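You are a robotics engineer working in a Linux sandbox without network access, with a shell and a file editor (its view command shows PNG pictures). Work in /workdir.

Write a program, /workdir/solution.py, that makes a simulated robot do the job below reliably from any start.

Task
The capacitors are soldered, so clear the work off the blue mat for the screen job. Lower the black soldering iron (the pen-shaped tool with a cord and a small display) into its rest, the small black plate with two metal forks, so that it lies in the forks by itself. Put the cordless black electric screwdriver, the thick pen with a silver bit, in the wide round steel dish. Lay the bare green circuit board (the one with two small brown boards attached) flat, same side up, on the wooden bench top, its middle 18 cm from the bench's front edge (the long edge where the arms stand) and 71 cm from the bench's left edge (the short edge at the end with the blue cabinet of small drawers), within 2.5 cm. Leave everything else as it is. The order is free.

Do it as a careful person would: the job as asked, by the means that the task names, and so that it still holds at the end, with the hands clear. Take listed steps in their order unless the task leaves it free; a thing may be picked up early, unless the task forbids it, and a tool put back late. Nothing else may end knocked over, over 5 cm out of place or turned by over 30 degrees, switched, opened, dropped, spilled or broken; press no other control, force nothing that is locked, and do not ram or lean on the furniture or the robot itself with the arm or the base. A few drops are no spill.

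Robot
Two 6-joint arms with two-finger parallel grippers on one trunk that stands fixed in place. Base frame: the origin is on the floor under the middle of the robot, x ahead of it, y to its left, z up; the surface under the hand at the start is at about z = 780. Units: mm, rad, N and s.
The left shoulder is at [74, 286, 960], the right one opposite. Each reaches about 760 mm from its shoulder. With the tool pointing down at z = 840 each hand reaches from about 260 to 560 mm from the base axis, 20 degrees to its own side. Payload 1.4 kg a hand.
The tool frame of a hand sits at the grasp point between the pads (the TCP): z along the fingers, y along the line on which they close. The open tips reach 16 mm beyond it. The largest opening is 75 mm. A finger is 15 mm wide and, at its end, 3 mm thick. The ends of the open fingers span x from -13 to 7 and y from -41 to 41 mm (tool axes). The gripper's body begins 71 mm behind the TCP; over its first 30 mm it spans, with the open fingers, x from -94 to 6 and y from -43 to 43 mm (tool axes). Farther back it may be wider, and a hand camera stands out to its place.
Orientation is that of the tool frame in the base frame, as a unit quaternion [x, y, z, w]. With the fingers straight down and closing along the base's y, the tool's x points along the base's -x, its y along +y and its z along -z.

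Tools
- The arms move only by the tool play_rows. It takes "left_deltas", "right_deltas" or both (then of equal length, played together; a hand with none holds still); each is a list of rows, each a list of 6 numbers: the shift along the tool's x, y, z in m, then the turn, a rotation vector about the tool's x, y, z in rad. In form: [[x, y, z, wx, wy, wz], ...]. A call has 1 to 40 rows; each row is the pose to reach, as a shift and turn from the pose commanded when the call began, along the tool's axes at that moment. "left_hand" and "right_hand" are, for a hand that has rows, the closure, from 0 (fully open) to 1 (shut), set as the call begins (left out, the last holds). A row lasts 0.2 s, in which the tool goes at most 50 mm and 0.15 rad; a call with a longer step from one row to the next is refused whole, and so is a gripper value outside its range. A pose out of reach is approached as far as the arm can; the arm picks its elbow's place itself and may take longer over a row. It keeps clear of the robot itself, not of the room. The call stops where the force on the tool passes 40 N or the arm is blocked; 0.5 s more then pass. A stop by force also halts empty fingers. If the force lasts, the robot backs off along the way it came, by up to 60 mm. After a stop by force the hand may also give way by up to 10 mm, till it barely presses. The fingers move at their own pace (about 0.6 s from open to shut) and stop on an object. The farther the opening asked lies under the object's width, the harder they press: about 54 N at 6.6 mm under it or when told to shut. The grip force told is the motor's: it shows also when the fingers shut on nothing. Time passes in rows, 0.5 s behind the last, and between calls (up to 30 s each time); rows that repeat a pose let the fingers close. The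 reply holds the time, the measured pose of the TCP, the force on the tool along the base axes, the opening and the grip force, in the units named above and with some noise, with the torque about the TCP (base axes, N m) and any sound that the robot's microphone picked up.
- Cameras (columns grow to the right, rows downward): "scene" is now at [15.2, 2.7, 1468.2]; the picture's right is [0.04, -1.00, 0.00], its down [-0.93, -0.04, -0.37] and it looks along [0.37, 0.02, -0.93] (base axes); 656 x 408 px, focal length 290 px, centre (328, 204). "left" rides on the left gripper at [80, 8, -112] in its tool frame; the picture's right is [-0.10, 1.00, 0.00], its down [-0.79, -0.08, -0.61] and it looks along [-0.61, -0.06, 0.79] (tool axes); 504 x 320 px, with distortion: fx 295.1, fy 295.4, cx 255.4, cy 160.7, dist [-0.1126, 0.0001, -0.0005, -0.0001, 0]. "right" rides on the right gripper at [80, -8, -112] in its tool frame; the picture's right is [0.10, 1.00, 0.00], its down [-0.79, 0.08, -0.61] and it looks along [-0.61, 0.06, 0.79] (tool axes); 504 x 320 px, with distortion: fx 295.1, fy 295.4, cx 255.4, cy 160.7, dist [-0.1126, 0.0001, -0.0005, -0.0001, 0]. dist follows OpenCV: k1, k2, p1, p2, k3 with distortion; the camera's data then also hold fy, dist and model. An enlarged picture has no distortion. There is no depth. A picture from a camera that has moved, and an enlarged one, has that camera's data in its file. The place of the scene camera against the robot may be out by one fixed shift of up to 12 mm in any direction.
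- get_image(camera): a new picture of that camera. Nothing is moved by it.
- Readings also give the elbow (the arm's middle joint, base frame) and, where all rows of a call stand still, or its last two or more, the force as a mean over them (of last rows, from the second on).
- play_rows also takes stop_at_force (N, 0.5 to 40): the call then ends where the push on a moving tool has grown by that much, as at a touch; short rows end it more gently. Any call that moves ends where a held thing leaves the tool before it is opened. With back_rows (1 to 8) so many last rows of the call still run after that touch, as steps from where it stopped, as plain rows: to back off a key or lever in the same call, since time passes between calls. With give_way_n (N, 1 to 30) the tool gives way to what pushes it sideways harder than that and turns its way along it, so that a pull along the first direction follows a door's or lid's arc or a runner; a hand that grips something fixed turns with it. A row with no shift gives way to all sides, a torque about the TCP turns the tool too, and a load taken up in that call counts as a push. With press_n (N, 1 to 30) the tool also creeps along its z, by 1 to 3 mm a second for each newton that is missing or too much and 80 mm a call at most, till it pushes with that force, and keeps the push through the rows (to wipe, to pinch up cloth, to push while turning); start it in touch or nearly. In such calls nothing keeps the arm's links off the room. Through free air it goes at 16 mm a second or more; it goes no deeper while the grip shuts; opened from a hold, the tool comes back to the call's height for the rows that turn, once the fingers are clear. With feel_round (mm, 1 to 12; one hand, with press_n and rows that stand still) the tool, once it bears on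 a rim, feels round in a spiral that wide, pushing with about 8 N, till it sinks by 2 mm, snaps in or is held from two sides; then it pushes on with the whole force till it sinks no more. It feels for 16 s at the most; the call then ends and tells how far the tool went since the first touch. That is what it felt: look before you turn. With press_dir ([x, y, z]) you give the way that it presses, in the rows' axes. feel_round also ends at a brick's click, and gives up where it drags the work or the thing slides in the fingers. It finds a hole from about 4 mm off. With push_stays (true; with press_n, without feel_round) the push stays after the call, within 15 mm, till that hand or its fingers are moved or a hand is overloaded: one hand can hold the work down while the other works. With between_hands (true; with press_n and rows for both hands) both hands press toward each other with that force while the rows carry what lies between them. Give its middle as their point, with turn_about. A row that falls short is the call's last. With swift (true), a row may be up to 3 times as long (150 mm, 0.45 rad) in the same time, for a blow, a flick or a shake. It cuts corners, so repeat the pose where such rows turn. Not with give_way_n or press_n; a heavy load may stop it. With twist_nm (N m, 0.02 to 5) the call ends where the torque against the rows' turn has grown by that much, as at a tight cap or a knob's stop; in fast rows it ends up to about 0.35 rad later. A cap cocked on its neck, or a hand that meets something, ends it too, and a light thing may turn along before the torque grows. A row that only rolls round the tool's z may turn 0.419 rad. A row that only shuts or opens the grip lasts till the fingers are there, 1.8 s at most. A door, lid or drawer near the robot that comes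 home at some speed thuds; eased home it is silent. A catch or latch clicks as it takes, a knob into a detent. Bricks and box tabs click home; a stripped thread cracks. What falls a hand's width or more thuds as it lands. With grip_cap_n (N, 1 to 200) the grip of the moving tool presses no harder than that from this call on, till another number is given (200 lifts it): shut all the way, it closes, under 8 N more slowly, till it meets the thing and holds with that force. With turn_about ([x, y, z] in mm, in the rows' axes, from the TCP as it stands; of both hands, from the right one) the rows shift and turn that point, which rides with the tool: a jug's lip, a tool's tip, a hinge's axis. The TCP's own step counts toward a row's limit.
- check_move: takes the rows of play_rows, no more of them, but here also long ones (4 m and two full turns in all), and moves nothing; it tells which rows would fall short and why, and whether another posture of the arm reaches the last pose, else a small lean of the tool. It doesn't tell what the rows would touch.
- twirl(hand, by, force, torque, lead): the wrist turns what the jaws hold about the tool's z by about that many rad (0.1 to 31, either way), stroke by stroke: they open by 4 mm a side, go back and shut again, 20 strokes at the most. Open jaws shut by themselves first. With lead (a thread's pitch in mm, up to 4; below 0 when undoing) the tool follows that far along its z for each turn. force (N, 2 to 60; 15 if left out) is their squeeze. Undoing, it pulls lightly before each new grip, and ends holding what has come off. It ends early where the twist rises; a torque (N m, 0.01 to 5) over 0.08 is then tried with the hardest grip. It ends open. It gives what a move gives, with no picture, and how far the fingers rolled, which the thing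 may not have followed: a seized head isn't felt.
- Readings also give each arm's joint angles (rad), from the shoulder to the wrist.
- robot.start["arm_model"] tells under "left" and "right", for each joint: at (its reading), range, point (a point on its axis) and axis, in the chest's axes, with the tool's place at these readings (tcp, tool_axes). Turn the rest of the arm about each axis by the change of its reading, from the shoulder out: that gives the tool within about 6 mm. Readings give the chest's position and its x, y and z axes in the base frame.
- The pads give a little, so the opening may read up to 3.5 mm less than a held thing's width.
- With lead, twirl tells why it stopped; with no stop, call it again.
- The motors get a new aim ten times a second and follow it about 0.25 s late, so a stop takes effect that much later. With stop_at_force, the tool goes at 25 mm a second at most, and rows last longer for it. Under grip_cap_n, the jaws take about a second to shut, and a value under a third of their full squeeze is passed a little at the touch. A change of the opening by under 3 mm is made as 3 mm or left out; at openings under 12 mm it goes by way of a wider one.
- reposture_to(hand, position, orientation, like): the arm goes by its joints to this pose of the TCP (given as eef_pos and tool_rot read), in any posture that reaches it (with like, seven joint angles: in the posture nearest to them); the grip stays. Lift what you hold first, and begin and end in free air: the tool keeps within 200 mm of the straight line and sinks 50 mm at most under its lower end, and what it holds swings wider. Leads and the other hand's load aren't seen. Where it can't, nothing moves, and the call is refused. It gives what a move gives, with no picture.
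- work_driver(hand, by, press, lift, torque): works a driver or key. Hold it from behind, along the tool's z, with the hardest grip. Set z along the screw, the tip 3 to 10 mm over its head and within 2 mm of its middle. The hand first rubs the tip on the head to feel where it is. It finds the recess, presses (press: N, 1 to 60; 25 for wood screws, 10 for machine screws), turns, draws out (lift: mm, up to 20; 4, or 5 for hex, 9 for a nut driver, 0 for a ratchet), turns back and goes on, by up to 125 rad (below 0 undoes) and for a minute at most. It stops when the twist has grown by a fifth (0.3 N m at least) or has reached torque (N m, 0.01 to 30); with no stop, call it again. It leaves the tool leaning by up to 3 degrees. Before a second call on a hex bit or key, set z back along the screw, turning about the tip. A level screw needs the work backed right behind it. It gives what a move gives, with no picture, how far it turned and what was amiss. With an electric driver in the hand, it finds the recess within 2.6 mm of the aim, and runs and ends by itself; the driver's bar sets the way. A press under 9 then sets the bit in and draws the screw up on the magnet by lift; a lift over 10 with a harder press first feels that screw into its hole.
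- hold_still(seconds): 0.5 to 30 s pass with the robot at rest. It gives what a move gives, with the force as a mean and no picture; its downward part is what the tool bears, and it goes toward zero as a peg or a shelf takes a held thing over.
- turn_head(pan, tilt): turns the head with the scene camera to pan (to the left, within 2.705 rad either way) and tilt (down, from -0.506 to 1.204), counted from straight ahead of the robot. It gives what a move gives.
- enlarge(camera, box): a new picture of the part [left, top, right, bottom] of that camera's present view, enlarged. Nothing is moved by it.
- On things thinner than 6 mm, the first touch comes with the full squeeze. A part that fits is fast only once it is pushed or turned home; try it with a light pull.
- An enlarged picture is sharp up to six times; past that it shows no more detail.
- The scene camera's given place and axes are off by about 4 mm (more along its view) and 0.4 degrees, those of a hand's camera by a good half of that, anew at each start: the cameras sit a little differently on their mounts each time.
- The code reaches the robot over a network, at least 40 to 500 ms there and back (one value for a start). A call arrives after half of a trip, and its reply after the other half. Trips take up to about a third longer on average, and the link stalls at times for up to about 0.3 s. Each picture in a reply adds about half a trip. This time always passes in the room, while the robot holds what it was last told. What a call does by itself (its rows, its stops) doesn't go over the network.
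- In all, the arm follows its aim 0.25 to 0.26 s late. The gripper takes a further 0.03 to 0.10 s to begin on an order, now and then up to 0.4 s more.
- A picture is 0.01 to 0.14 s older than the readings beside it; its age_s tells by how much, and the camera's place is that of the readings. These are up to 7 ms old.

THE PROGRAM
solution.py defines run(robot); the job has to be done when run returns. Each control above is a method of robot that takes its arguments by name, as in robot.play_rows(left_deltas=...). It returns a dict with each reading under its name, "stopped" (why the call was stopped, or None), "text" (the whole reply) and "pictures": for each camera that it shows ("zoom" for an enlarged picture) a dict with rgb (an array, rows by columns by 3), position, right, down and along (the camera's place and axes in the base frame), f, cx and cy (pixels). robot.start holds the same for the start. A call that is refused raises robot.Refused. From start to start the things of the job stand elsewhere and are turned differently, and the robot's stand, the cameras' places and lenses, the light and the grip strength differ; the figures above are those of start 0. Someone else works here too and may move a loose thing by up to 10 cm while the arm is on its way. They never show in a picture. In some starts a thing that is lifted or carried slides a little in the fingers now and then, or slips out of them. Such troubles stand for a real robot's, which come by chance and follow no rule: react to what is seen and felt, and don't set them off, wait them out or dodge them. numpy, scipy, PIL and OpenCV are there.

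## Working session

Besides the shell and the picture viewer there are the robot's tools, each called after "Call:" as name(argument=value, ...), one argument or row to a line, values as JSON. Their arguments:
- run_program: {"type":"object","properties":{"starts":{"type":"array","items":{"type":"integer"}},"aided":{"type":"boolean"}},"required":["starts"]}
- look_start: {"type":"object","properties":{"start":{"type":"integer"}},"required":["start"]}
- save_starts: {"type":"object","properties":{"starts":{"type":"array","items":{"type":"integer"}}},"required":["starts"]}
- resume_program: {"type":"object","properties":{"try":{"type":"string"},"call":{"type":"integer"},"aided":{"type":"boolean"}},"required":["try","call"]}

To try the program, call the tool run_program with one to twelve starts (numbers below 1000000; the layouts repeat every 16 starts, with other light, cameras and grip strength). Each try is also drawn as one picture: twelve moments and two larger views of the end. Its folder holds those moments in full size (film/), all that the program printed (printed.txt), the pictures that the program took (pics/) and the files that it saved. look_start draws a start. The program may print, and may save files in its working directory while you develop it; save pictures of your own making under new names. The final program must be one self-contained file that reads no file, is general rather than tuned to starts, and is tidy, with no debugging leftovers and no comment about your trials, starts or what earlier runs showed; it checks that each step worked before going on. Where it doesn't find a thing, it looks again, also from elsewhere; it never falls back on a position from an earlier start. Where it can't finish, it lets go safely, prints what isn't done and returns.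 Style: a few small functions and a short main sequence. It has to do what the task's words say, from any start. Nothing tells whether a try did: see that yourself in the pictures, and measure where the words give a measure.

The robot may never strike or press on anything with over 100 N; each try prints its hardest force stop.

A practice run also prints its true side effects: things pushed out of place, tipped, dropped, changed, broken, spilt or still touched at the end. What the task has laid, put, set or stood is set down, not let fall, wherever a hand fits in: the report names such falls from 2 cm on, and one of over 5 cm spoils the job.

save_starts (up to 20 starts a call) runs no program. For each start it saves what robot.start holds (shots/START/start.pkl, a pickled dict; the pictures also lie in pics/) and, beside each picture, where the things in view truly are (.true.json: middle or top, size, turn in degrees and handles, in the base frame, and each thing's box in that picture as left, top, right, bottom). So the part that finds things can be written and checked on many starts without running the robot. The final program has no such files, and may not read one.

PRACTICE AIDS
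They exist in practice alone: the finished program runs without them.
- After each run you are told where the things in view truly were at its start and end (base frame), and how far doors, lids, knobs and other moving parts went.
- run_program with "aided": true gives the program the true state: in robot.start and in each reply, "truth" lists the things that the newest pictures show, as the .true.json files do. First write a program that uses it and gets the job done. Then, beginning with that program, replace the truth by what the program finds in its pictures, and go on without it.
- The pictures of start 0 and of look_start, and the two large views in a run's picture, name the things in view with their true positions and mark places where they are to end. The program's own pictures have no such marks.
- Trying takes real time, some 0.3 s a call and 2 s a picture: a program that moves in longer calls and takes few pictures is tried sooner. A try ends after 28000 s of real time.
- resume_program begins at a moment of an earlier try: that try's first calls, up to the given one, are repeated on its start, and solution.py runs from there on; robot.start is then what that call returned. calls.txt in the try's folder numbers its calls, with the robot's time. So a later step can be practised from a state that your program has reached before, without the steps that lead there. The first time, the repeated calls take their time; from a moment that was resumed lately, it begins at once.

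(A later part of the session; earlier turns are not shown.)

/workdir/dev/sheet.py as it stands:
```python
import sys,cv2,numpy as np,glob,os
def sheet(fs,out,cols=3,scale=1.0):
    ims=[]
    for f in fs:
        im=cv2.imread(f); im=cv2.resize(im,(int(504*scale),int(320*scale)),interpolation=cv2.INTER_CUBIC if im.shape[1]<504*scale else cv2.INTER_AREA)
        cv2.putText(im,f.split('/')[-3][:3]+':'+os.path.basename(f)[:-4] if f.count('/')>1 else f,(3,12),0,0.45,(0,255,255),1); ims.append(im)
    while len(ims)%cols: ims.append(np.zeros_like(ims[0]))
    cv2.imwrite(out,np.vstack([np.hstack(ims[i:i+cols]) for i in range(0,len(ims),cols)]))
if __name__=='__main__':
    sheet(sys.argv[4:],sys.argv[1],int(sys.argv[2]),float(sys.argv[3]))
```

Call:
run_program(
  starts=[0,6,8,10],
  aided=true,
)

```text
start 0: the program ran to its end; ended at 225 s after 147 calls; force stops 0; side effects: none; picture: runs/010_start0/film.png
truly, at the start (base frame, mm): soldering iron middle [519.0, -100.0, 797.0], turned -89.0 degrees; soldering iron cradle top [410.0, -220.0, 806.0], turned -90.0 degrees; electric screwdriver middle [552.0, -124.0, 790.0], turned -135.0 degrees; steel parts dish middle [344.0, -48.0, 801.0], turned 120.0 degrees; green circuit board middle [560.0, 37.0, 789.0], turned -55.0 degrees; workbench front strip top [305.0, 0.0, 780.0], turned -90.0 degrees; soldering iron rest middle [410.0, -220.0, 802.0], turned -90.0 degrees; brown power board middle [491.0, 65.0, 792.0], turned to -0.0 degrees (shut -12.0, open 35.0); four-wire ribbon middle [508.0, 71.0, 788.0], turned to 0.0 degrees (shut -35.0, open 5.0); brown headphone board middle [520.0, 102.0, 786.0], turned to 0.0 degrees (shut -30.0, open 30.0); wire nippers middle [582.0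, -155.0, 786.0], turned -90.0 degrees; nippers handle middle [598.0, -191.0, 788.0], turned to -0.0 degrees (shut 0.0, open 21.0); tester key middle [495.0, 266.0, 807.0], slid to -0.0 (shut 0.0, open 2.0); volume wheel middle [591.0, 58.0, 790.0], turned to -0.0 degrees (shut 0.0, open 240.0); narrow sorting mat middle [610.0, -276.0, 782.0], turned -90.0 degrees; tester spring contact middle [476.0, 315.0, 790.0], slid to -0.0 (shut 0.0, open 2.0)
truly, at the end (base frame, mm): soldering iron middle [412.0, -204.0, 812.0], turned -90.0 degrees; soldering iron cradle top [410.0, -220.0, 806.0], turned -90.0 degrees; electric screwdriver middle [363.0, -29.0, 820.0], turned -135.0 degrees; steel parts dish middle [344.0, -48.0, 801.0], turned 121.0 degrees; green circuit board middle [362.0, 145.0, 787.0], turned -56.0 degrees; workbench front strip top [305.0, 0.0, 780.0], turned -90.0 degrees; iron temperature key middle [412.0, -279.0, 817.0], slid to -0.0 (shut 0.0, open 1.0); solder wire dispenser middle [476.0, 444.0, 788.0], turned -87.0 degrees; brown headphone board middle [324.0, 211.0, 784.0], turned to -2.7 degrees (shut -30.0, open 30.0); tweezers leg middle [463.0, 642.0, 783.0], turned to -0.0 degrees (shut 0.0, open 4.0); tweezers middle [468.0, 631.0, 783.0], turned -86.0 degrees; case screw middle [486.0, -410.0, 782.0], turned 180.0 degrees; iron heat key middle [412.0, -228.0, 818.0], slid to -0.0 (shut 0.0, open 1.0); brown power board middle [294.0, 174.0, 790.0], turned to -0.0 degrees (shut -12.0, open 35.0); four-wire ribbon middle [312.0, 180.0, 786.0], turned to -0.7 degrees (shut -35.0, open 5.0); soldering iron rest middle [410.0, -220.0, 802.0], turned -90.0 degrees
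truly, parts that move: brown power board turns from -12 (shut) to 35 (open) degrees: -0 at the start, -0 to -0 on the way, -0 at the end; four-wire ribbon turns from -35 (shut) to 5 (open) degrees: 0 at the start, -1.6 to 0.2 on the way, -0.7 at the end; brown headphone board turns from -30 (shut) to 30 (open) degrees: 0 at the start, -2.7 to 3.5 on the way, -2.7 at the end; nippers handle turns from 0 (shut) to 21 (open) degrees: -0 at the start, -0 to -0 on the way, -0 at the end; tester key slides from 0 (shut) to 2 (open) mm: -0 at the start, -0 to -0 on the way, -0 at the end; volume wheel turns from 0 (shut) to 240 (open) degrees: -0 at the start, -0 to -0 on the way, 0 at the end; tester spring contact slides from 0 (shut) to 2 (open) mm: -0 at the start, -0 to -0 on the way, -0 at the end; handheld battery drawer slides from 0 (shut) to 58 (open) mm: 0.1 at the start, 0.1 to 0.1 on the way, 0.1 at the end

start 6: the program ran to its end; ended at 911 s after 557 calls; force stops 2, the hardest at 40 N; side effects: driver tipped; iron was dropped, not set down; picture: runs/010_start6/film.png
truly, at the start (base frame, mm): soldering iron middle [569.0, -100.0, 797.0], turned -89.0 degrees; soldering iron cradle top [460.0, -220.0, 806.0], turned -90.0 degrees; electric screwdriver middle [602.0, -124.0, 790.0], turned -135.0 degrees; steel parts dish middle [305.0, -57.0, 801.0], turned -98.0 degrees; green circuit board middle [610.0, 37.0, 789.0], turned -55.0 degrees; workbench front strip top [355.0, 0.0, 780.0], turned -90.0 degrees; soldering iron rest middle [460.0, -220.0, 802.0], turned -90.0 degrees; brown power board middle [541.0, 65.0, 792.0], turned to -0.0 degrees (shut -12.0, open 35.0); four-wire ribbon middle [558.0, 71.0, 788.0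], turned to 0.0 degrees (shut -35.0, open 5.0); brown headphone board middle [570.0, 102.0, 786.0], turned to 0.0 degrees (shut -30.0, open 30.0); tester key middle [545.0, 266.0, 807.0], slid to -0.0 (shut 0.0, open 2.0); wire nippers middle [632.0, -155.0, 786.0], turned -90.0 degrees; tester spring contact middle [526.0, 315.0, 790.0], slid to -0.0 (shut 0.0, open 2.0); nippers handle middle [648.0, -191.0, 788.0], turned to -0.0 degrees (shut 0.0, open 21.0); parts tester middle [564.0, 290.0, 793.0], turned -90.0 degrees; narrow sorting mat middle [660.0, -276.0, 782.0], turned -90.0 degrees
truly, at the end (base frame, mm): soldering iron middle [471.0, -120.0, 788.0], turned -57.0 degrees; soldering iron cradle top [458.0, -222.0, 806.0], turned -92.0 degrees; electric screwdriver middle [298.0, -32.0, 820.0], turned -72.0 degrees; steel parts dish middle [305.0, -57.0, 801.0], turned -98.0 degrees; green circuit board middle [397.0, 138.0, 787.0], turned -61.0 degrees; workbench front strip top [355.0, 0.0, 780.0], turned -90.0 degrees; old 10 F capacitor c9 middle [312.0, 201.0, 789.0], turned -56.0 degrees; old 100 F capacitor c10 middle [351.0, 202.0, 783.0], turned -66.0 degrees; old 100 F capacitor c8 middle [327.0, 180.0, 792.0], turned -56.0 degrees; old 100 F capacitor c11 middle [352.0, 195.0, 783.0], turned -66.0 degrees; brown power board middle [332.0, 173.0, 790.0], turned to -0.2 degrees (shut -12.0, open 35.0); brown headphone board middle [376.0, 204.0, 784.0], turned to 13.0 degrees (shut -30.0, open 30.0); solder wire dispenser middle [526.0, 444.0, 788.0], turned -87.0 degrees; old 33 F capacitor c7 middle [335.0, 168.0, 790.0], turned -56.0 degrees; case screw middle [536.0, -410.0, 782.0], turned 180.0 degrees; four-wire ribbon middle [356.0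, 178.0, 786.0], turned to -14.9 degrees (shut -35.0, open 5.0)
truly, parts that move: brown power board turns from -12 (shut) to 35 (open) degrees: -0 at the start, -0.4 to -0 on the way, -0.2 at the end; four-wire ribbon turns from -35 (shut) to 5 (open) degrees: 0 at the start, -14.9 to 1.5 on the way, -14.9 at the end; brown headphone board turns from -30 (shut) to 30 (open) degrees: 0 at the start, 0 to 18.8 on the way, 13 at the end; tester key slides from 0 (shut) to 2 (open) mm: -0 at the start, -0 to -0 on the way, -0 at the end; tester spring contact slides from 0 (shut) to 2 (open) mm: -0 at the start, -0 to -0 on the way, -0 at the end; nippers handle turns from 0 (shut) to 21 (open) degrees: -0 at the start, -0 to -0 on the way, -0 at the end; volume wheel turns from 0 (shut) to 240 (open) degrees: -0 at the start, -0 to -0 on the way, 0 at the end; tweezers leg turns from 0 (shut) to 4 (open) degrees: -0 at the start, -0 to -0 on the way, -0 at the end
The circuit board needs another try: the move was stopped (stopped in row 5 (right hand): the held thing left the tool; the commanded pose is now the measured one).
The circuit board needs another try: the move was stopped (stopped in row 5 (right hand): the force on the tool passed its limit at 40 N (the readings are from after the stop); the commanded pose is now the measured one).
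The circuit board needs another try: the move was stopped (stopped in row 5 (right hand): the held thing left the tool; the commanded pose is now the measured one).
The soldering iron needs another try: it is out of reach.
The soldering iron needs another try: it is out of reach.
The soldering iron needs another try: it is out of reach.
The soldering iron needs another try: it is out of reach.
The soldering iron needs another try: it is out of reach.
The screwdriver needs another try: the fingers met something on their way down.
The screwdriver needs another try: the fingers met something on their way down.
The screwdriver needs another try: the fingers met something on their way down.
The screwdriver needs another try: the move was stopped (stopped in row 15 (right hand): the held thing left the tool; the commanded pose is now the measured one).
Not done: the soldering iron is not in its place.

start 8: the program ran to its end; ended at 239 s after 146 calls; force stops 0; side effects: none; picture: runs/010_start8/film.png
truly, at the start (base frame, mm): soldering iron middle [519.0, 0.0, 797.0], turned -89.0 degrees; soldering iron cradle top [410.0, -120.0, 806.0], turned -90.0 degrees; electric screwdriver middle [552.0, -24.0, 790.0], turned -135.0 degrees; steel parts dish middle [251.0, -79.0, 801.0], turned -160.0 degrees; green circuit board middle [560.0, 137.0, 789.0], turned -55.0 degrees; workbench front strip top [305.0, 100.0, 780.0], turned -90.0 degrees; soldering iron rest middle [410.0, -120.0, 802.0], turned -90.0 degrees; brown power board middle [491.0, 165.0, 792.0], turned to -0.0 degrees (shut -12.0, open 35.0); four-wire ribbon middle [508.0, 171.0, 788.0], turned to 0.0 degrees (shut -35.0, open 5.0); brown headphone board middle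 [520.0, 202.0, 786.0], turned to 0.0 degrees (shut -30.0, open 30.0); wire nippers middle [582.0, -55.0, 786.0], turned -90.0 degrees; nippers handle middle [598.0, -91.0, 788.0], turned to -0.0 degrees (shut 0.0, open 21.0); volume wheel middle [591.0, 158.0, 790.0], turned to -0.0 degrees (shut 0.0, open 240.0); tester key middle [495.0, 366.0, 807.0], slid to -0.0 (shut 0.0, open 2.0); narrow sorting mat middle [610.0, -176.0, 782.0], turned -90.0 degrees; large silicone mat middle [622.0, 104.0, 783.0], turned -90.0 degrees
truly, at the end (base frame, mm): soldering iron middle [410.0, -98.0, 812.0], turned -90.0 degrees; soldering iron cradle top [410.0, -120.0, 806.0], turned -90.0 degrees; electric screwdriver middle [270.0, -61.0, 820.0], turned -136.0 degrees; steel parts dish middle [251.0, -79.0, 801.0], turned -160.0 degrees; green circuit board middle [364.0, 245.0, 787.0], turned -55.0 degrees; workbench front strip top [305.0, 100.0, 780.0], turned -90.0 degrees; screwdriver bit middle [338.0, 5.0, 840.0], turned to 0.0 degrees (shut 0.0, open 360.0); soldering iron rest middle [410.0, -120.0, 802.0], turned -90.0 degrees; old 10 F capacitor c9 middle [272.0, 297.0, 789.0], turned -49.0 degrees; old 100 F capacitor c10 middle [299.0, 305.0, 785.0], turned -74.0 degrees; case screw middle [486.0, -310.0, 782.0], turned 180.0 degrees; old 100 F capacitor c11 middle [301.0, 298.0, 785.0], turned -74.0 degrees; old 100 F capacitor c8 middle [288.0, 279.0, 792.0], turned -49.0 degrees; brown headphone board middle [324.0, 310.0, 784.0], turned to -0.1 degrees (shut -30.0, open 30.0); brown power board middle [295.0, 273.0, 790.0], turned to -0.0 degrees (shut -12.0, open 35.0); old 33 F capacitor c7 middle [298.0, 267.0, 790.0], turned -49.0 degrees
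truly, parts that move: brown power board turns from -12 (shut) to 35 (open) degrees: -0 at the start, -0 to -0 on the way, -0 at the end; four-wire ribbon turns from -35 (shut) to 5 (open) degrees: 0 at the start, -0.7 to 0 on the way, -0.4 at the end; brown headphone board turns from -30 (shut) to 30 (open) degrees: 0 at the start, -0.1 to 0 on the way, -0.1 at the end; nippers handle turns from 0 (shut) to 21 (open) degrees: -0 at the start, -0 to -0 on the way, -0 at the end; volume wheel turns from 0 (shut) to 240 (open) degrees: -0 at the start, -0 to -0 on the way, 0 at the end; tester key slides from 0 (shut) to 2 (open) mm: -0 at the start, -0 to -0 on the way, -0 at the end; tester spring contact slides from 0 (shut) to 2 (open) mm: -0 at the start, -0 to -0 on the way, -0 at the end; phone kickstand turns from 0 (shut) to 26 (open) degrees: 0 at the start, 0 to 0 on the way, 0 at the end

start 10: the program ran to its end; ended at 390 s after 247 calls; force stops 0; side effects: none; picture: runs/010_start10/film.png
truly, at the start (base frame, mm): soldering iron middle [519.0, -50.0, 797.0], turned -89.0 degrees; soldering iron cradle top [410.0, -170.0, 806.0], turned -90.0 degrees; electric screwdriver middle [552.0, -74.0, 790.0], turned -135.0 degrees; steel parts dish middle [263.0, -50.0, 801.0], turned -173.0 degrees; green circuit board middle [560.0, 87.0, 789.0], turned -55.0 degrees; workbench front strip top [305.0, 50.0, 780.0], turned -90.0 degrees; soldering iron rest middle [410.0, -170.0, 802.0], turned -90.0 degrees; brown power board middle [491.0, 115.0, 792.0], turned to -0.0 degrees (shut -12.0, open 35.0); four-wire ribbon middle [508.0, 121.0, 788.0], turned to 0.0 degrees (shut -35.0, open 5.0); brown headphone board middle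 [520.0, 152.0, 786.0], turned to 0.0 degrees (shut -30.0, open 30.0); wire nippers middle [582.0, -105.0, 786.0], turned -90.0 degrees; nippers handle middle [598.0, -141.0, 788.0], turned to -0.0 degrees (shut 0.0, open 21.0); tester key middle [495.0, 316.0, 807.0], slid to -0.0 (shut 0.0, open 2.0); narrow sorting mat middle [610.0, -226.0, 782.0], turned -90.0 degrees; volume wheel middle [591.0, 108.0, 790.0], turned to -0.0 degrees (shut 0.0, open 240.0); tester spring contact middle [476.0, 365.0, 790.0], slid to -0.0 (shut 0.0, open 2.0)
truly, at the end (base frame, mm): soldering iron middle [412.0, -142.0, 812.0], turned -90.0 degrees; soldering iron cradle top [410.0, -170.0, 806.0], turned -90.0 degrees; electric screwdriver middle [287.0, -24.0, 822.0], turned -134.0 degrees; steel parts dish middle [263.0, -50.0, 801.0], turned -173.0 degrees; green circuit board middle [360.0, 193.0, 787.0], turned -54.0 degrees; workbench front strip top [305.0, 50.0, 780.0], turned -90.0 degrees; old 10 F capacitor c9 middle [268.0, 245.0, 789.0], turned -49.0 degrees; old 100 F capacitor c10 middle [302.0, 250.0, 785.0], turned -77.0 degrees; old 100 F capacitor c11 middle [305.0, 244.0, 785.0], turned -79.0 degrees; brown headphone board middle [326.0, 258.0, 784.0], turned to 15.6 degrees (shut -30.0, open 30.0); old 100 F capacitor c8 middle [285.0, 227.0, 792.0], turned -49.0 degrees; brown power board middle [291.0, 220.0, 790.0], turned to -0.6 degrees (shut -12.0, open 35.0); solder wire dispenser middle [476.0, 494.0, 788.0], turned -87.0 degrees; four-wire ribbon middle [312.0, 228.0, 786.0], turned to -9.6 degrees (shut -35.0, open 5.0); old 33 F capacitor c7 middle [294.0, 215.0, 790.0], turned -49.0 degrees; iron temperature key middle [412.0, -217.0, 817.0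], slid to -0.0 (shut 0.0, open 1.0)
truly, parts that move: brown power board turns from -12 (shut) to 35 (open) degrees: -0 at the start, -0.6 to -0 on the way, -0.6 at the end; four-wire ribbon turns from -35 (shut) to 5 (open) degrees: 0 at the start, -9.6 to 0.1 on the way, -9.6 at the end; brown headphone board turns from -30 (shut) to 30 (open) degrees: 0 at the start, 0 to 15.6 on the way, 15.6 at the end; nippers handle turns from 0 (shut) to 21 (open) degrees: -0 at the start, -0 to -0 on the way, -0 at the end; tester key slides from 0 (shut) to 2 (open) mm: -0 at the start, -0 to -0 on the way, -0 at the end; volume wheel turns from 0 (shut) to 240 (open) degrees: -0 at the start, -0 to -0 on the way, 0 at the end; tester spring contact slides from 0 (shut) to 2 (open) mm: -0 at the start, -0 to -0 on the way, -0 at the end; tweezers leg turns from 0 (shut) to 4 (open) degrees: -0 at the start, -0 to -0 on the way, -0 at the end
The soldering iron needs another try: it is out of reach.
The soldering iron needs another try: it is out of reach.
The soldering iron needs another try: the move was stopped (stopped in row 5 (right hand): the held thing left the tool; the commanded pose is now the measured one).
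```

```bash
cd /workdir && cat > dev/lg.sh <<'EOF'
#!/bin/bash
# compact log: lg.sh RUN [pattern to drop]
grep -v "${2:-step\|match\|edge\|grip\|locate\|fingers [lr]}" /workdir/runs/$1/log.txt | sed "s/'soldering iron rest'/rest/; s/'soldering iron'/iron/; s/'electric screwdriver'/sd/; s/'green circuit board'/board/; s/'steel parts dish'/dish/; s/'wire nippers'/nip/; s/\.0\([],]\)/\1/g; s/  */ /g; s/; the commanded pose is now the measured one//" | grep -v "find \(steel\|iron's\).* \(1.00\|0.9.\)$" | cut -c1-170
EOF
chmod +x dev/lg.sh; dev/lg.sh 010_start6
```

```text
 2 TRUTH {iron: ([569, -100, 797], -89, 10), sd: ([602, -124, 790], -135, 0), dish: ([305, -57, 801], -98, 0), board: ([610, 37, 789], -55, 0), rest: ([460, -220, 802], -
 10 mat [676.3 -1.2 783.3] [ 0.2 -0.2] 0.84
 10 find circuit board [611.2 33.7 787. ] -55.31 0.95
 13 spot [403.4 131.3] [ 222.5 -400. 223.9 398. ] [452. 842. 758. 839.9]
 13 choose right 0 37 0 [403.4 131.3 785. ] -55.31
 16 sight [611.3 33.5 787. ] -55.31 -0.00 0.84
 16 choose right 0 37 0 [403.4 131.3 785. ] -55.31
 20 near [611.7 31.9 787. ] -55.31 0.83
 30 !! TEXT right joints allow a turn about the tool's z of: [1.92, -2.094] | stopped in row 5 (right hand): the held thing left the tool
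 36 TRUTH {board: ([607, 30, 789], -56, 0)}
 37 TROUBLE the move was stopped (stopped in row 5 (right hand): the held thing left the tool)
 43 DONE []
 43 find circuit board [608.9 27.1 787. ] -55.79 0.95
 43 choose right 0 37 0 [403.4 131.3 785. ] -55.79
 46 sight [608.9 27. 787. ] -55.88 -0.00 0.84
 46 choose right 0 34 0 [403.4 131.3 785. ] -55.88
 50 near [609.1 26.8 787. ] -55.81 0.86
 62 !! TEXT right joints allow a turn about the tool's z of: [1.92, -2.094] | stops so far: 1, the hardest at 40 N | stopped in row 5 (right hand): the force on the tool 
 63 !! TEXT right joints allow a turn about the tool's z of: [1.92, -2.094] | stops so far: 2, the hardest at 40 N | stopped in row 4 (right hand): the force on the tool 
 76 TRUTH {board: ([591, 20, 790], -56, 2)}
 77 TROUBLE the move was stopped (stopped in row 5 (right hand): the force on the tool passed its limit at 40 N (the readings are from after the stop))
 83 DONE []
 83 find circuit board [594. 16.9 787. ] -54.54 0.95
 83 choose right 0 34 0 [403.4 131.3 785. ] -54.54
 86 sight [594.1 16.9 787. ] -54.72 0.00 0.82
 86 choose right 0 31 0 [403.4 131.3 785. ] -54.72
 90 near [593. 15.4 787. ] -55.43 0.86
 99 !! TEXT right joints allow a turn about the tool's z of: [1.92, -2.094] | stops so far: 2, the hardest at 40 N | stopped in row 5 (right hand): the held thing left th
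105 TRUTH {board: ([590, 20, 791], -55, 3)}
106 TROUBLE the move was stopped (stopped in row 5 (right hand): the held thing left the tool)
112 DONE []
112 find circuit board [593.3 16.5 787. ] -53.84 0.96
112 choose right 0 34 0 [403.4 131.3 785. ] -53.84
115 sight [593.4 16.5 787. ] -54.07 0.00 0.82
115 choose right 0 31 0 [403.4 131.3 785. ] -54.07
119 near [592.1 14.6 787. ] -54.83 0.83
137 TRUTH {board: ([404, 131, 812], -54, 3)}
137 in hand [-0. -0. -0.4 0.1 -0. 0. ] 0.90
145 put down: height 0.24
146 TRUTH {board: ([406, 141, 787], -54, 0)}
152 TRUTH {board: ([399, 120, 787], -61, 0)}
159 find circuit board [400.4 116.3 787. ] -61.48 1.00
159 DONE []
159 choose left 0 10 0 [403.4 131.3 785. ] -61.48
162 sight [400.4 116.1 787. ] -61.55 0.00 0.96
162 choose left 0 10 0 [403.4 131.3 785. ] -61.55
166 near [400.4 115.5 787. ] -61.48 0.96
177 TRUTH {board: ([401, 138, 813], -62, 3)}
177 in hand [-0. -0. -1. 1. 0. -0.] 0.95
186 put down: height 0.10
187 TRUTH {board: ([403, 138, 787], -62, 0)}
193 TRUTH {board: ([397, 138, 787], -61, 0)}
200 find circuit board [398.9 134.4 787. ] -61.62 0.97
200 DONE ['circuit board']
200 find soldering iron [ 577.7 -104.6 789. ] -83.51 0.85
200 choose right 180 10 -8 [ 462.8 -197.5 812. ] -90.25
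203 TRUTH {nip: ([632, -155, 786], -90, 2)}
203 sight [ 570.8 -103.2 797.6] -88.91 7.08 0.76
203 choose right 180 10 -8 [ 462.8 -197.5 812. ] -90.25
207 near [ 570.8 -103.4 797.6] -88.90 0.76
235 TRUTH {iron: ([571, -98, 797], -89, 10)}
236 TROUBLE it is out of reach
242 find circuit board [398.9 134.4 787. ] -61.65 0.98
242 DONE ['circuit board']
242 find soldering iron [ 579.4 -103. 789. ] -83.52 0.85
242 choose right 180 10 -8 [ 462.9 -197.5 812. ] -90.30
245 sight [ 572.4 -101.6 797.5] -89.32 7.57 0.75
245 choose right 180 10 -8 [ 462.9 -197.5 812. ] -90.30
249 near [ 572.5 -101.7 797.6] -89.16 0.71
256 TRUTH {iron: ([569, -98, 796], -90, 10)}
276 TRUTH {iron: ([570, -97, 796], -90, 10), sd: ([602, -125, 790], -135, 0)}
277 TROUBLE it is out of reach
283 find circuit board [398.9 134.4 787. ] -61.60 0.97
283 DONE ['circuit board']
283 find soldering iron [ 578.9 -101.4 789. ] -84.50 0.86
283 choose right 180 10 -8 [ 462.8 -197.5 812. ] -90.28
286 sight [572. -99.9 797.6] -90.06 7.05 0.78
286 choose right 180 10 -8 [ 462.8 -197.5 812. ] -90.28
290 near [ 572. -100. 797.7] -89.91 0.82
314 TRUTH {iron: ([569, -96, 796], -90, 10)}
315 TROUBLE it is out of reach
321 find circuit board [398.9 134.4 787. ] -61.62 0.97
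321 DONE ['circuit board']
321 find soldering iron [ 577.4 -100.8 789. ] -84.64 0.85
321 choose right 180 10 -8 [ 462.8 -197.5 812. ] -90.25
324 sight [570.7 -99.3 797.4] -90.09 7.02 0.80
324 choose right 180 10 -8 [ 462.8 -197.5 812. ] -90.25
328 near [570.9 -99.4 797.4] -89.92 0.79
351 TRUTH {iron: ([571, -94, 796], -89, 10), sd: ([602, -124, 790], -135, 0)}
352 TROUBLE it is out of reach
358 find circuit board [398.9 134.4 787. ] -61.62 0.97
358 DONE ['circuit board']
358 find soldering iron [579.1 -99.1 789. ] -84.29 0.85
358 choose right 180 10 -8 [ 462.9 -197.5 812. ] -90.31
361 sight [572.6 -97.7 796.9] -90.03 7.49 0.77
361 choose right 180 10 -8 [ 462.9 -197.5 812. ] -90.31
365 near [572.6 -97.8 797. ] -89.78 0.76
390 TRUTH {iron: ([568, -96, 796], -89, 10), sd: ([602, -125, 790], -135, 0)}
391 TROUBLE it is out of reach
397 find circuit board [398.9 134.4 787. ] -61.63 0.97
397 DONE ['circuit board']
397 find screwdriver [ 604.3 -127.5 789.5] -135.05 0.78
397 choose right 180 16 0 [329.4 -39.1 821.2] -135.05
400 sight [ 605.2 -126.7 789.3] -136.09 1.49 0.73
400 choose right 180 19 0 [329.7 -39.5 821.2] -136.09
404 near [ 605.7 -127.1 789.3] -134.98 0.56
414 TRUTH {iron: ([572, -95, 797], -88, 10)}
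415 TROUBLE the fingers met something on their way down
421 find circuit board [398.9 134.4 787. ] -61.61 0.97
421 DONE ['circuit board']
421 find screwdriver [ 604.4 -127.5 789.5] -134.90 0.75
421 choose right 180 16 0 [329.3 -39. 821.2] -134.90
424 sight [ 605.3 -126.9 789.2] -135.81 1.16 0.70
424 choose right 180 19 0 [329.6 -39.4 821.2] -135.81
428 TRUTH {iron: ([572, -94, 797], -88, 10)}
428 near [ 605.6 -127.1 789.1] -134.94 0.53
438 TRUTH {iron: ([574, -92, 796], -88, 10), sd: ([602, -124, 790], -135, 0)}
439 TROUBLE the fingers met something on their way down
445 find circuit board [398.9 134.4 787. ] -61.64 0.97
445 DONE ['circuit board']
445 find screwdriver [ 604.4 -127.5 789.5] -134.98 0.73
445 choose right 180 16 0 [329.3 -39. 821.2] -134.98
448 sight [ 605.4 -127.5 788.5] -134.90 -0.05 0.56
448 choose right 180 16 0 [329.3 -39. 821.2] -134.90
452 TRUTH {iron: ([575, -92, 797], -88, 10)}
452 near [ 605.3 -127.4 788.5] -135.15 0.63
466 TRUTH {iron: ([589, -87, 796], -98, 12)}
467 TROUBLE the fingers met something on their way down
473 find circuit board [398.9 134.4 787. ] -61.62 0.97
473 DONE ['circuit board']
473 find screwdriver [ 604.3 -127.7 789.5] -135.06 0.76
473 choose right 180 16 0 [329.3 -39.1 821.2] -135.06
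476 sight [ 605. -126.8 789.5] -135.91 1.30 0.69
476 choose right 180 19 0 [329.7 -39.4 821.2] -135.91
480 near [ 605.6 -127.3 789.5] -135.04 0.47
490 TRUTH {iron: ([602, -80, 798], -102, 102), sd: ([603, -125, 790], -135, 6)}
499 !! TEXT right joints allow a turn about the tool's z of: [2.094, -2.094] | heard: click, click | stops so far: 2, the hardest at 40 N | stopped in row 15 (right hand)
505 TRUTH {iron: ([471, -120, 788], -57, 87), sd: ([560, -158, 791], -73, 120), rest: ([458, -222, 802], -92, 0)}
506 TROUBLE the move was stopped (stopped in row 15 (right hand): the held thing left the tool)
512 find circuit board [398.9 134.4 787. ] -61.66 1.00
512 DONE ['circuit board']
512 find screwdriver [ 563.5 -162.3 789.5] -72.99 0.84
512 choose right 180 10 0 [298.9 -31.5 821.2] -72.99
515 TRUTH {nip: ([633, -155, 786], -90, 2)}
515 sight [ 560.4 -161. 793.3] -72.87 -0.27 0.83
515 choose right 180 10 -8 [298.9 -31.5 821.2] -72.87
519 near [ 560.6 -161. 793.3] -73.36 0.79
536 TRUTH {sd: ([296, -41, 836], -72, 121)}
536 holder [-0.1 1.6 -0. -0. -0. 0.1] 0.48
536 in hand [-0. -0. 0.2 0. -0.4 -0. ] 0.97
543 put down: height 4.18
544 TRUTH {sd: ([299, -32, 820], -72, 120)}
550 TRUTH {sd: ([298, -32, 820], -72, 118)}
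557 find circuit board [398.9 134.4 787. ] -61.59 0.97
557 screwdriver placed? [302.6 -37.3 819.2] -71.37 -14.20 0.80
557 DONE ['circuit board', 'screwdriver']
557 iron placed? [ 72.2 -2. -32. 0.2 -2.5 -32. ] 0.22
557 real time 1945.94 cpu 126.44
```

View /workdir/runs/010_start6/film.png

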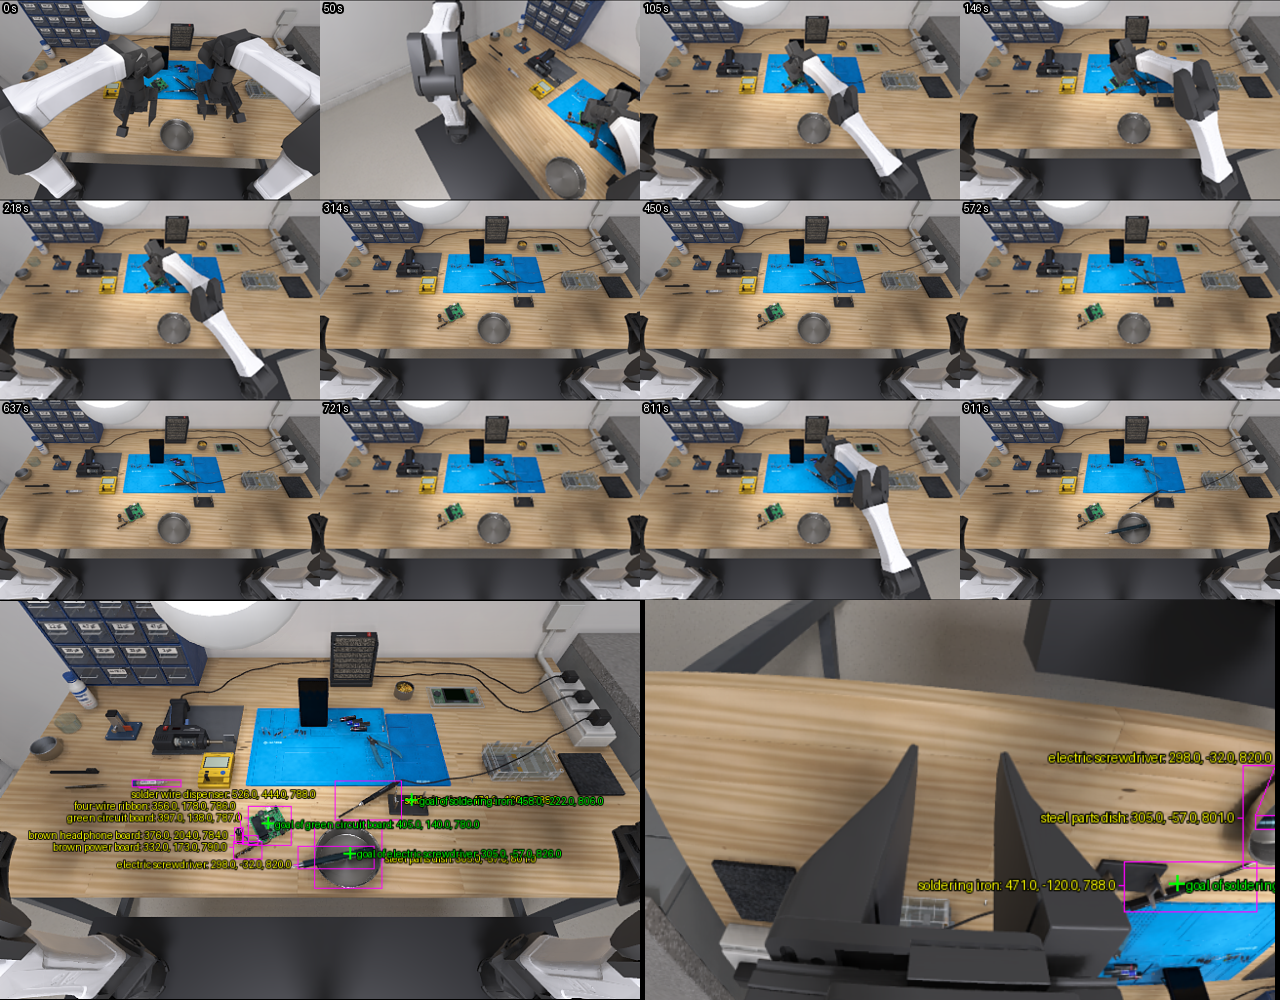

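```bash
cd /workdir && tail -qn1 runs/010_start*/log.txt; dev/lg.sh 010_start6 "match\|edge" | awk '($1>=17&&$1<=36)||($1>=50&&$1<=66)||($1>=90&&$1<=100)||($1>=119&&$1<=152)||($1>=186&&$1<=193)'
```

```text
147 real time 431.34 cpu 35.30
247 real time 792.11 cpu 63.63
557 real time 1945.94 cpu 126.44
146 real time 427.18 cpu 34.25
 17 step [563.7 21.7 843.8] miss [-1. 0.4 -0.4 -0. -0.1 0.3] gap 37.00 
 18 step [574.9 29.4 832.8] miss [ 1.7 1. 3.3 0.5 -0.3 0. ] gap 37.00 
 19 step [582.1 34.5 825.7] miss [ 1.7 0.7 0.6 0.1 -0.4 -0.2] gap 37.00 
 20 near [611.7 31.9 787. ] -55.31 0.83
 21 step [585.3 34.8 822. ] miss [-0.3 -0.4 0. -0.2 -0.1 -0. ] gap 37.00 
 22 step [587.5 36.2 818. ] miss [-0.5 -1.1 -2.1 -0.3 0. -0.1] gap 37.00 
 23 step [590.5 38.4 813.2] miss [-0.3 1.3 1. -0. -0. -0.1] gap 37.00 
 24 step [592.8 40. 809.6] miss [ 1.4 0.5 2. 0.2 -0.1 -0. ] gap 37.00 
 25 step [595. 41.5 806.2] miss [ 0.8 2. 2.1 0.1 -0.2 0.1] gap 37.00 
 26 step [596.2 42.4 804.4] miss [-0.3 -0.3 -1.1 0.1 -0.1 -0.1] gap 37.00 
 28 step [596.4 41.8 803.5] miss [-0.4 -0.2 -0.1 0.1 -0. 0.1] gap 37.00 
 29 grip 0 -> 21.90
 30 !! TEXT right joints allow a turn about the tool's z of: [1.92, -2.094] | stopped in row 5 (right hand): the held thing left the tool
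 30 step [597.5 42.2 821.6] miss [-4.8 -1.8 -6.1 -0.8 1.4 0.1] gap 0.00 stopped in row 5 (right hand): the held thing left the tool
 31 step [592.8 40.5 815.5] miss [-0.1 0.2 0.1 -0. -0. 0. ] gap 0.00 
 32 grip 37 -> 37.00
 33 step [590.9 39. 824.7] miss [ -2.9 -2.3 -12.3 -0.7 1.2 -0. ] gap 37.00 
 34 step [582.2 32.9 839.2] miss [-0.8 0.8 2.2 0.1 -0.4 -0. ] gap 37.00 
 35 step [582.2 32.9 884.2] miss [-0.9 -1.3 -2. 0.1 -0.3 -0.1] gap 37.00 
 36 TRUTH {board: ([607, 30, 789], -56, 0)}
 50 locate right [-4.4 0.3 0.1 -0.4 -1.4 -0. ]
 50 near [609.1 26.8 787. ] -55.81 0.86
 51 step [584.3 31. 822.9] miss [-1. 1.5 -0.3 -0. -0.1 0.2] gap 37.00 
 52 step [585.8 33.7 818.5] miss [ 0.6 -0.4 -0.1 0.1 -0.2 0.1] gap 37.00 
 53 step [588.5 35. 814.1] miss [-0.6 -0.5 0.7 -0. 0.4 -0.4] gap 37.00 
 54 step [590.6 36. 810.8] miss [ 1.3 0.9 1.4 0.3 -0. -0. ] gap 37.00 
 55 step [593. 37.2 806.9] miss [-0.8 -0.1 -0.9 0.1 0.2 0.1] gap 37.00 
 56 step [594.4 37.9 804.6] miss [ 0.5 0.7 1. 0.3 -0.1 0.1] gap 37.00 
 58 step [595.5 38.7 805.4] miss [0.6 1.3 0.5 0.1 0. 0.2] gap 37.00 
 59 grip 0 -> 21.90
 60 step [596. 39.9 823.6] miss [-2.6 -2.3 -3.4 -0.6 1. 0.1] gap 21.90 
 61 step [596. 39.9 823.6] miss [ 0.5 -0.1 -4.6 -0.1 0.3 0.1] gap 21.90 
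 62 !! TEXT right joints allow a turn about the tool's z of: [1.92, -2.094] | stops so far: 1, the hardest at 40 N | stopped in row 5 (right hand): the force on the tool 
 62 step [596.1 40. 832.6] miss [-1.8 -1.4 -0.9 -0.2 0.3 -0.1] gap 21.90 stopped in row 5 (right hand): the force on the tool passed its limit at 40 N (the readings are f
 63 !! TEXT right joints allow a turn about the tool's z of: [1.92, -2.094] | stops so far: 2, the hardest at 40 N | stopped in row 4 (right hand): the force on the tool 
 63 step [594.3 38.6 849.7] miss [-13.4 -8.3 -21.4 -1.9 3.1 -0. ] gap 21.90 stopped in row 4 (right hand): the force on the tool passed its limit at 40 N (the readings ar
 64 step [580.8 30.2 823.3] miss [ 1.3 1. -1. 0.1 -0.3 0. ] gap 21.90 
 65 step [580.8 30.2 817.4] miss [ 2.2 1.1 4.4 0.3 -0.6 -0.1] gap 21.90 
 66 step [580.8 30.2 816.7] miss [ 0.3 -0.3 2.8 0.2 -0.3 0. ] gap 21.90 
 90 locate right [-0.9 -1.8 -1. 1.1 0.2 0.5]
 90 near [593. 15.4 787. ] -55.43 0.86
 91 step [569.6 20.4 823.7] miss [-2.7 0.8 -1.6 -0.1 0.4 0.8] gap 37.00 
 92 step [569.7 22.5 818.1] miss [-1.9 -0.4 -1.3 -0.1 0.4 -0.1] gap 37.00 
 93 step [572.3 23.8 814.3] miss [-2.1 -1.3 -3.7 -0.2 0.3 -0.3] gap 37.00 
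 94 step [575.9 25.4 809.2] miss [ 1.4 0.9 1.2 -0. -0.4 0.1] gap 37.00 
 95 step [578.7 26.7 805.2] miss [-0.1 0.1 -0.6 -0.1 -0.1 0.1] gap 37.00 
 97 step [579. 26.6 804.4] miss [-0.5 0.2 0.2 0. -0. 0.1] gap 37.00 
 98 grip 0 -> 21.90
 99 !! TEXT right joints allow a turn about the tool's z of: [1.92, -2.094] | stops so far: 2, the hardest at 40 N | stopped in row 5 (right hand): the held thing left th
 99 step [581.3 28. 822.7] miss [-3.3 -1.8 2.5 -0.3 0.8 0.1] gap 0.00 stopped in row 5 (right hand): the held thing left the tool
100 step [578. 26.2 825.2] miss [-0.2 0.2 -0. 0. -0. 0. ] gap 0.00 
119 locate right [-0.5 0. -0.3 1. -0.2 0.5]
119 near [592.1 14.6 787. ] -54.83 0.83
120 step [568.6 19.4 823.7] miss [-0.4 1.8 1.1 0. -0.3 0.5] gap 37.00 
121 step [570.3 22.2 820.3] miss [ 0.3 -0.3 0.3 -0.1 -0. 0.1] gap 37.00 
122 step [572.4 23.2 816.2] miss [ 0.1 0.9 3.1 0.2 -0.2 -0.1] gap 37.00 
123 step [573.4 23.7 813.9] miss [-0.6 -0.6 -2.9 -0.3 0.2 -0.2] gap 37.00 
124 step [576.5 25.2 807.6] miss [-0.5 0.1 -2.4 -0.2 -0. -0.2] gap 37.00 
125 step [577.9 25.9 804.8] miss [-0.1 -0.1 -0.2 -0.2 -0.2 0.2] gap 37.00 
127 step [578.2 25.6 804.6] miss [ 0.2 0.2 0.2 -0.2 0. -0. ] gap 37.00 
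128 grip 0 -> 21.90
129 step [579.5 26.7 822.6] miss [-4.2 -3.5 -7.5 -0.6 1.2 -0.1] gap 21.90 
130 step [579.5 26.7 822.6] miss [ 2.4 2.2 9.1 0.5 -0.9 -0. ] gap 21.90 
131 step [579.5 26.7 822.6] miss [ 0.1 -0.2 -1. 0. 0. -0.1] gap 21.90 
132 step [579.5 26.6 832.8] miss [ 3.1 -0.2 7.8 0.3 -0.8 -0.1] gap 21.90 
133 step [579.5 26.6 832.8] miss [-0.7 1. -0.6 -0.1 0.2 -0.2] gap 21.90 
134 step [389.1 142.4 832.8] miss [ 1.8 4. -4.5 -0.4 0.1 -0. ] gap 21.90 
135 step [389.1 142.4 832.8] miss [-2.3 -5.3 -4. -0.5 0.2 -0.3] gap 21.90 
136 step [389.1 142.4 832.8] miss [-0.3 -2.1 -0.5 0.2 -0.2 -0.1] gap 21.90 
137 TRUTH {board: ([404, 131, 812], -54, 3)}
137 locate right [ 1.4 -2.7 -1.8 -1.1 -0.7 -0.1]
137 in hand [-0. -0. -0.4 0.1 -0. 0. ] 0.90
138 step [389.1 142.4 825.2] miss [ 0.6 1.9 8.9 0.6 -0.5 -0.1] gap 21.90 
139 step [389.1 142.4 825.2] miss [-0.3 0.5 -3.4 0.4 0.1 0.3] gap 21.90 
140 step [388.8 142.8 816.7] miss [-0.9 1.1 1.2 0.4 0.1 0.3] gap 21.90 
141 step [388.9 142.7 812.9] miss [-2. -1.2 -3.1 -0.4 0.2 -0. ] gap 21.90 
142 step [388.9 142.6 804.8] miss [-0.6 0.6 1.6 0.3 -0.3 -0.1] gap 21.90 
143 step [389. 142.5 801.4] miss [ 1.2 2.9 2.8 0.7 -0.1 0.1] gap 21.90 
144 step [389. 142.5 799.2] miss [ 1.5 3.7 4.3 1. -0.2 0.2] gap 21.90 
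145 step [389. 142.5 798.6] miss [ 1.3 4.1 4.8 1.1 -0.4 0.2] gap 21.90 
145 put down: height 0.24
146 TRUTH {board: ([406, 141, 787], -54, 0)}
147 step [391. 146.5 803.3] miss [-0.7 0.1 0.1 0.1 -0. 0.1] gap 21.90 
148 grip 37 -> 37.00
149 step [386.8 143.4 807.7] miss [ 1.3 2.4 -4.6 0.2 -0.2 0.2] gap 37.00 
150 step [379.3 137.7 823.1] miss [ -6.1 -10.5 -13.8 -2.5 1.7 -0. ] gap 37.00 
151 step [379.3 137.7 868.1] miss [-2.6 -5.2 -5.4 -1.2 0.5 -0.2] gap 37.00 
152 TRUTH {board: ([399, 120, 787], -61, 0)}
186 step [396.7 147.4 799.3] miss [ 0.3 -0.3 4.5 -0.1 -0.2 -0.2] gap 21.90 
186 put down: height 0.10
187 TRUTH {board: ([403, 138, 787], -62, 0)}
188 step [396.5 147.2 804.2] miss [ 0.1 0. 0.3 -0.2 -0.3 -0. ] gap 21.90 
189 grip 37 -> 37.00
190 step [392.6 147.6 809.6] miss [-1.3 1.6 -5.7 0.2 0.5 0.1] gap 37.00 
191 step [390.1 146.2 827.4] miss [-5.4 2.4 -0.8 0.3 1. -0.1] gap 37.00 
192 step [390.1 146.2 872.4] miss [-0.2 0.2 -1.2 0.1 0.5 -0.1] gap 37.00 
193 TRUTH {board: ([397, 138, 787], -61, 0)}
```

```bash
cd /workdir && ls runs/010_start6/show* | head -20 | tr '\n' ' '; python3 dev/sheet.py v/a.png 3 0.9 $(ls runs/010_start6/show* | head -18 | sed -n '2,4p;7,8p;15,18p')
```

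```text
runs/010_start6/show_00_c016.jpg runs/010_start6/show_01_c020.jpg runs/010_start6/show_02_c027.jpg runs/010_start6/show_03_c036.jpg runs/010_start6/show_04_c046.jpg runs/010_start6/show_05_c050.jpg runs/010_start6/show_06_c057.jpg runs/010_start6/show_07_c076.jpg runs/010_start6/show_08_c086.jpg runs/010_start6/show_09_c090.jpg runs/010_start6/show_10_c096.jpg runs/010_start6/show_11_c105.jpg runs/010_start6/show_12_c115.jpg runs/010_start6/show_13_c119.jpg runs/010_start6/show_14_c126.jpg runs/010_start6/show_15_c137.jpg runs/010_start6/show_16_c146.jpg runs/010_start6/show_17_c152.jpg runs/010_start6/show_18_c162.jpg runs/010_start6/show_19_c166.jpg 
```

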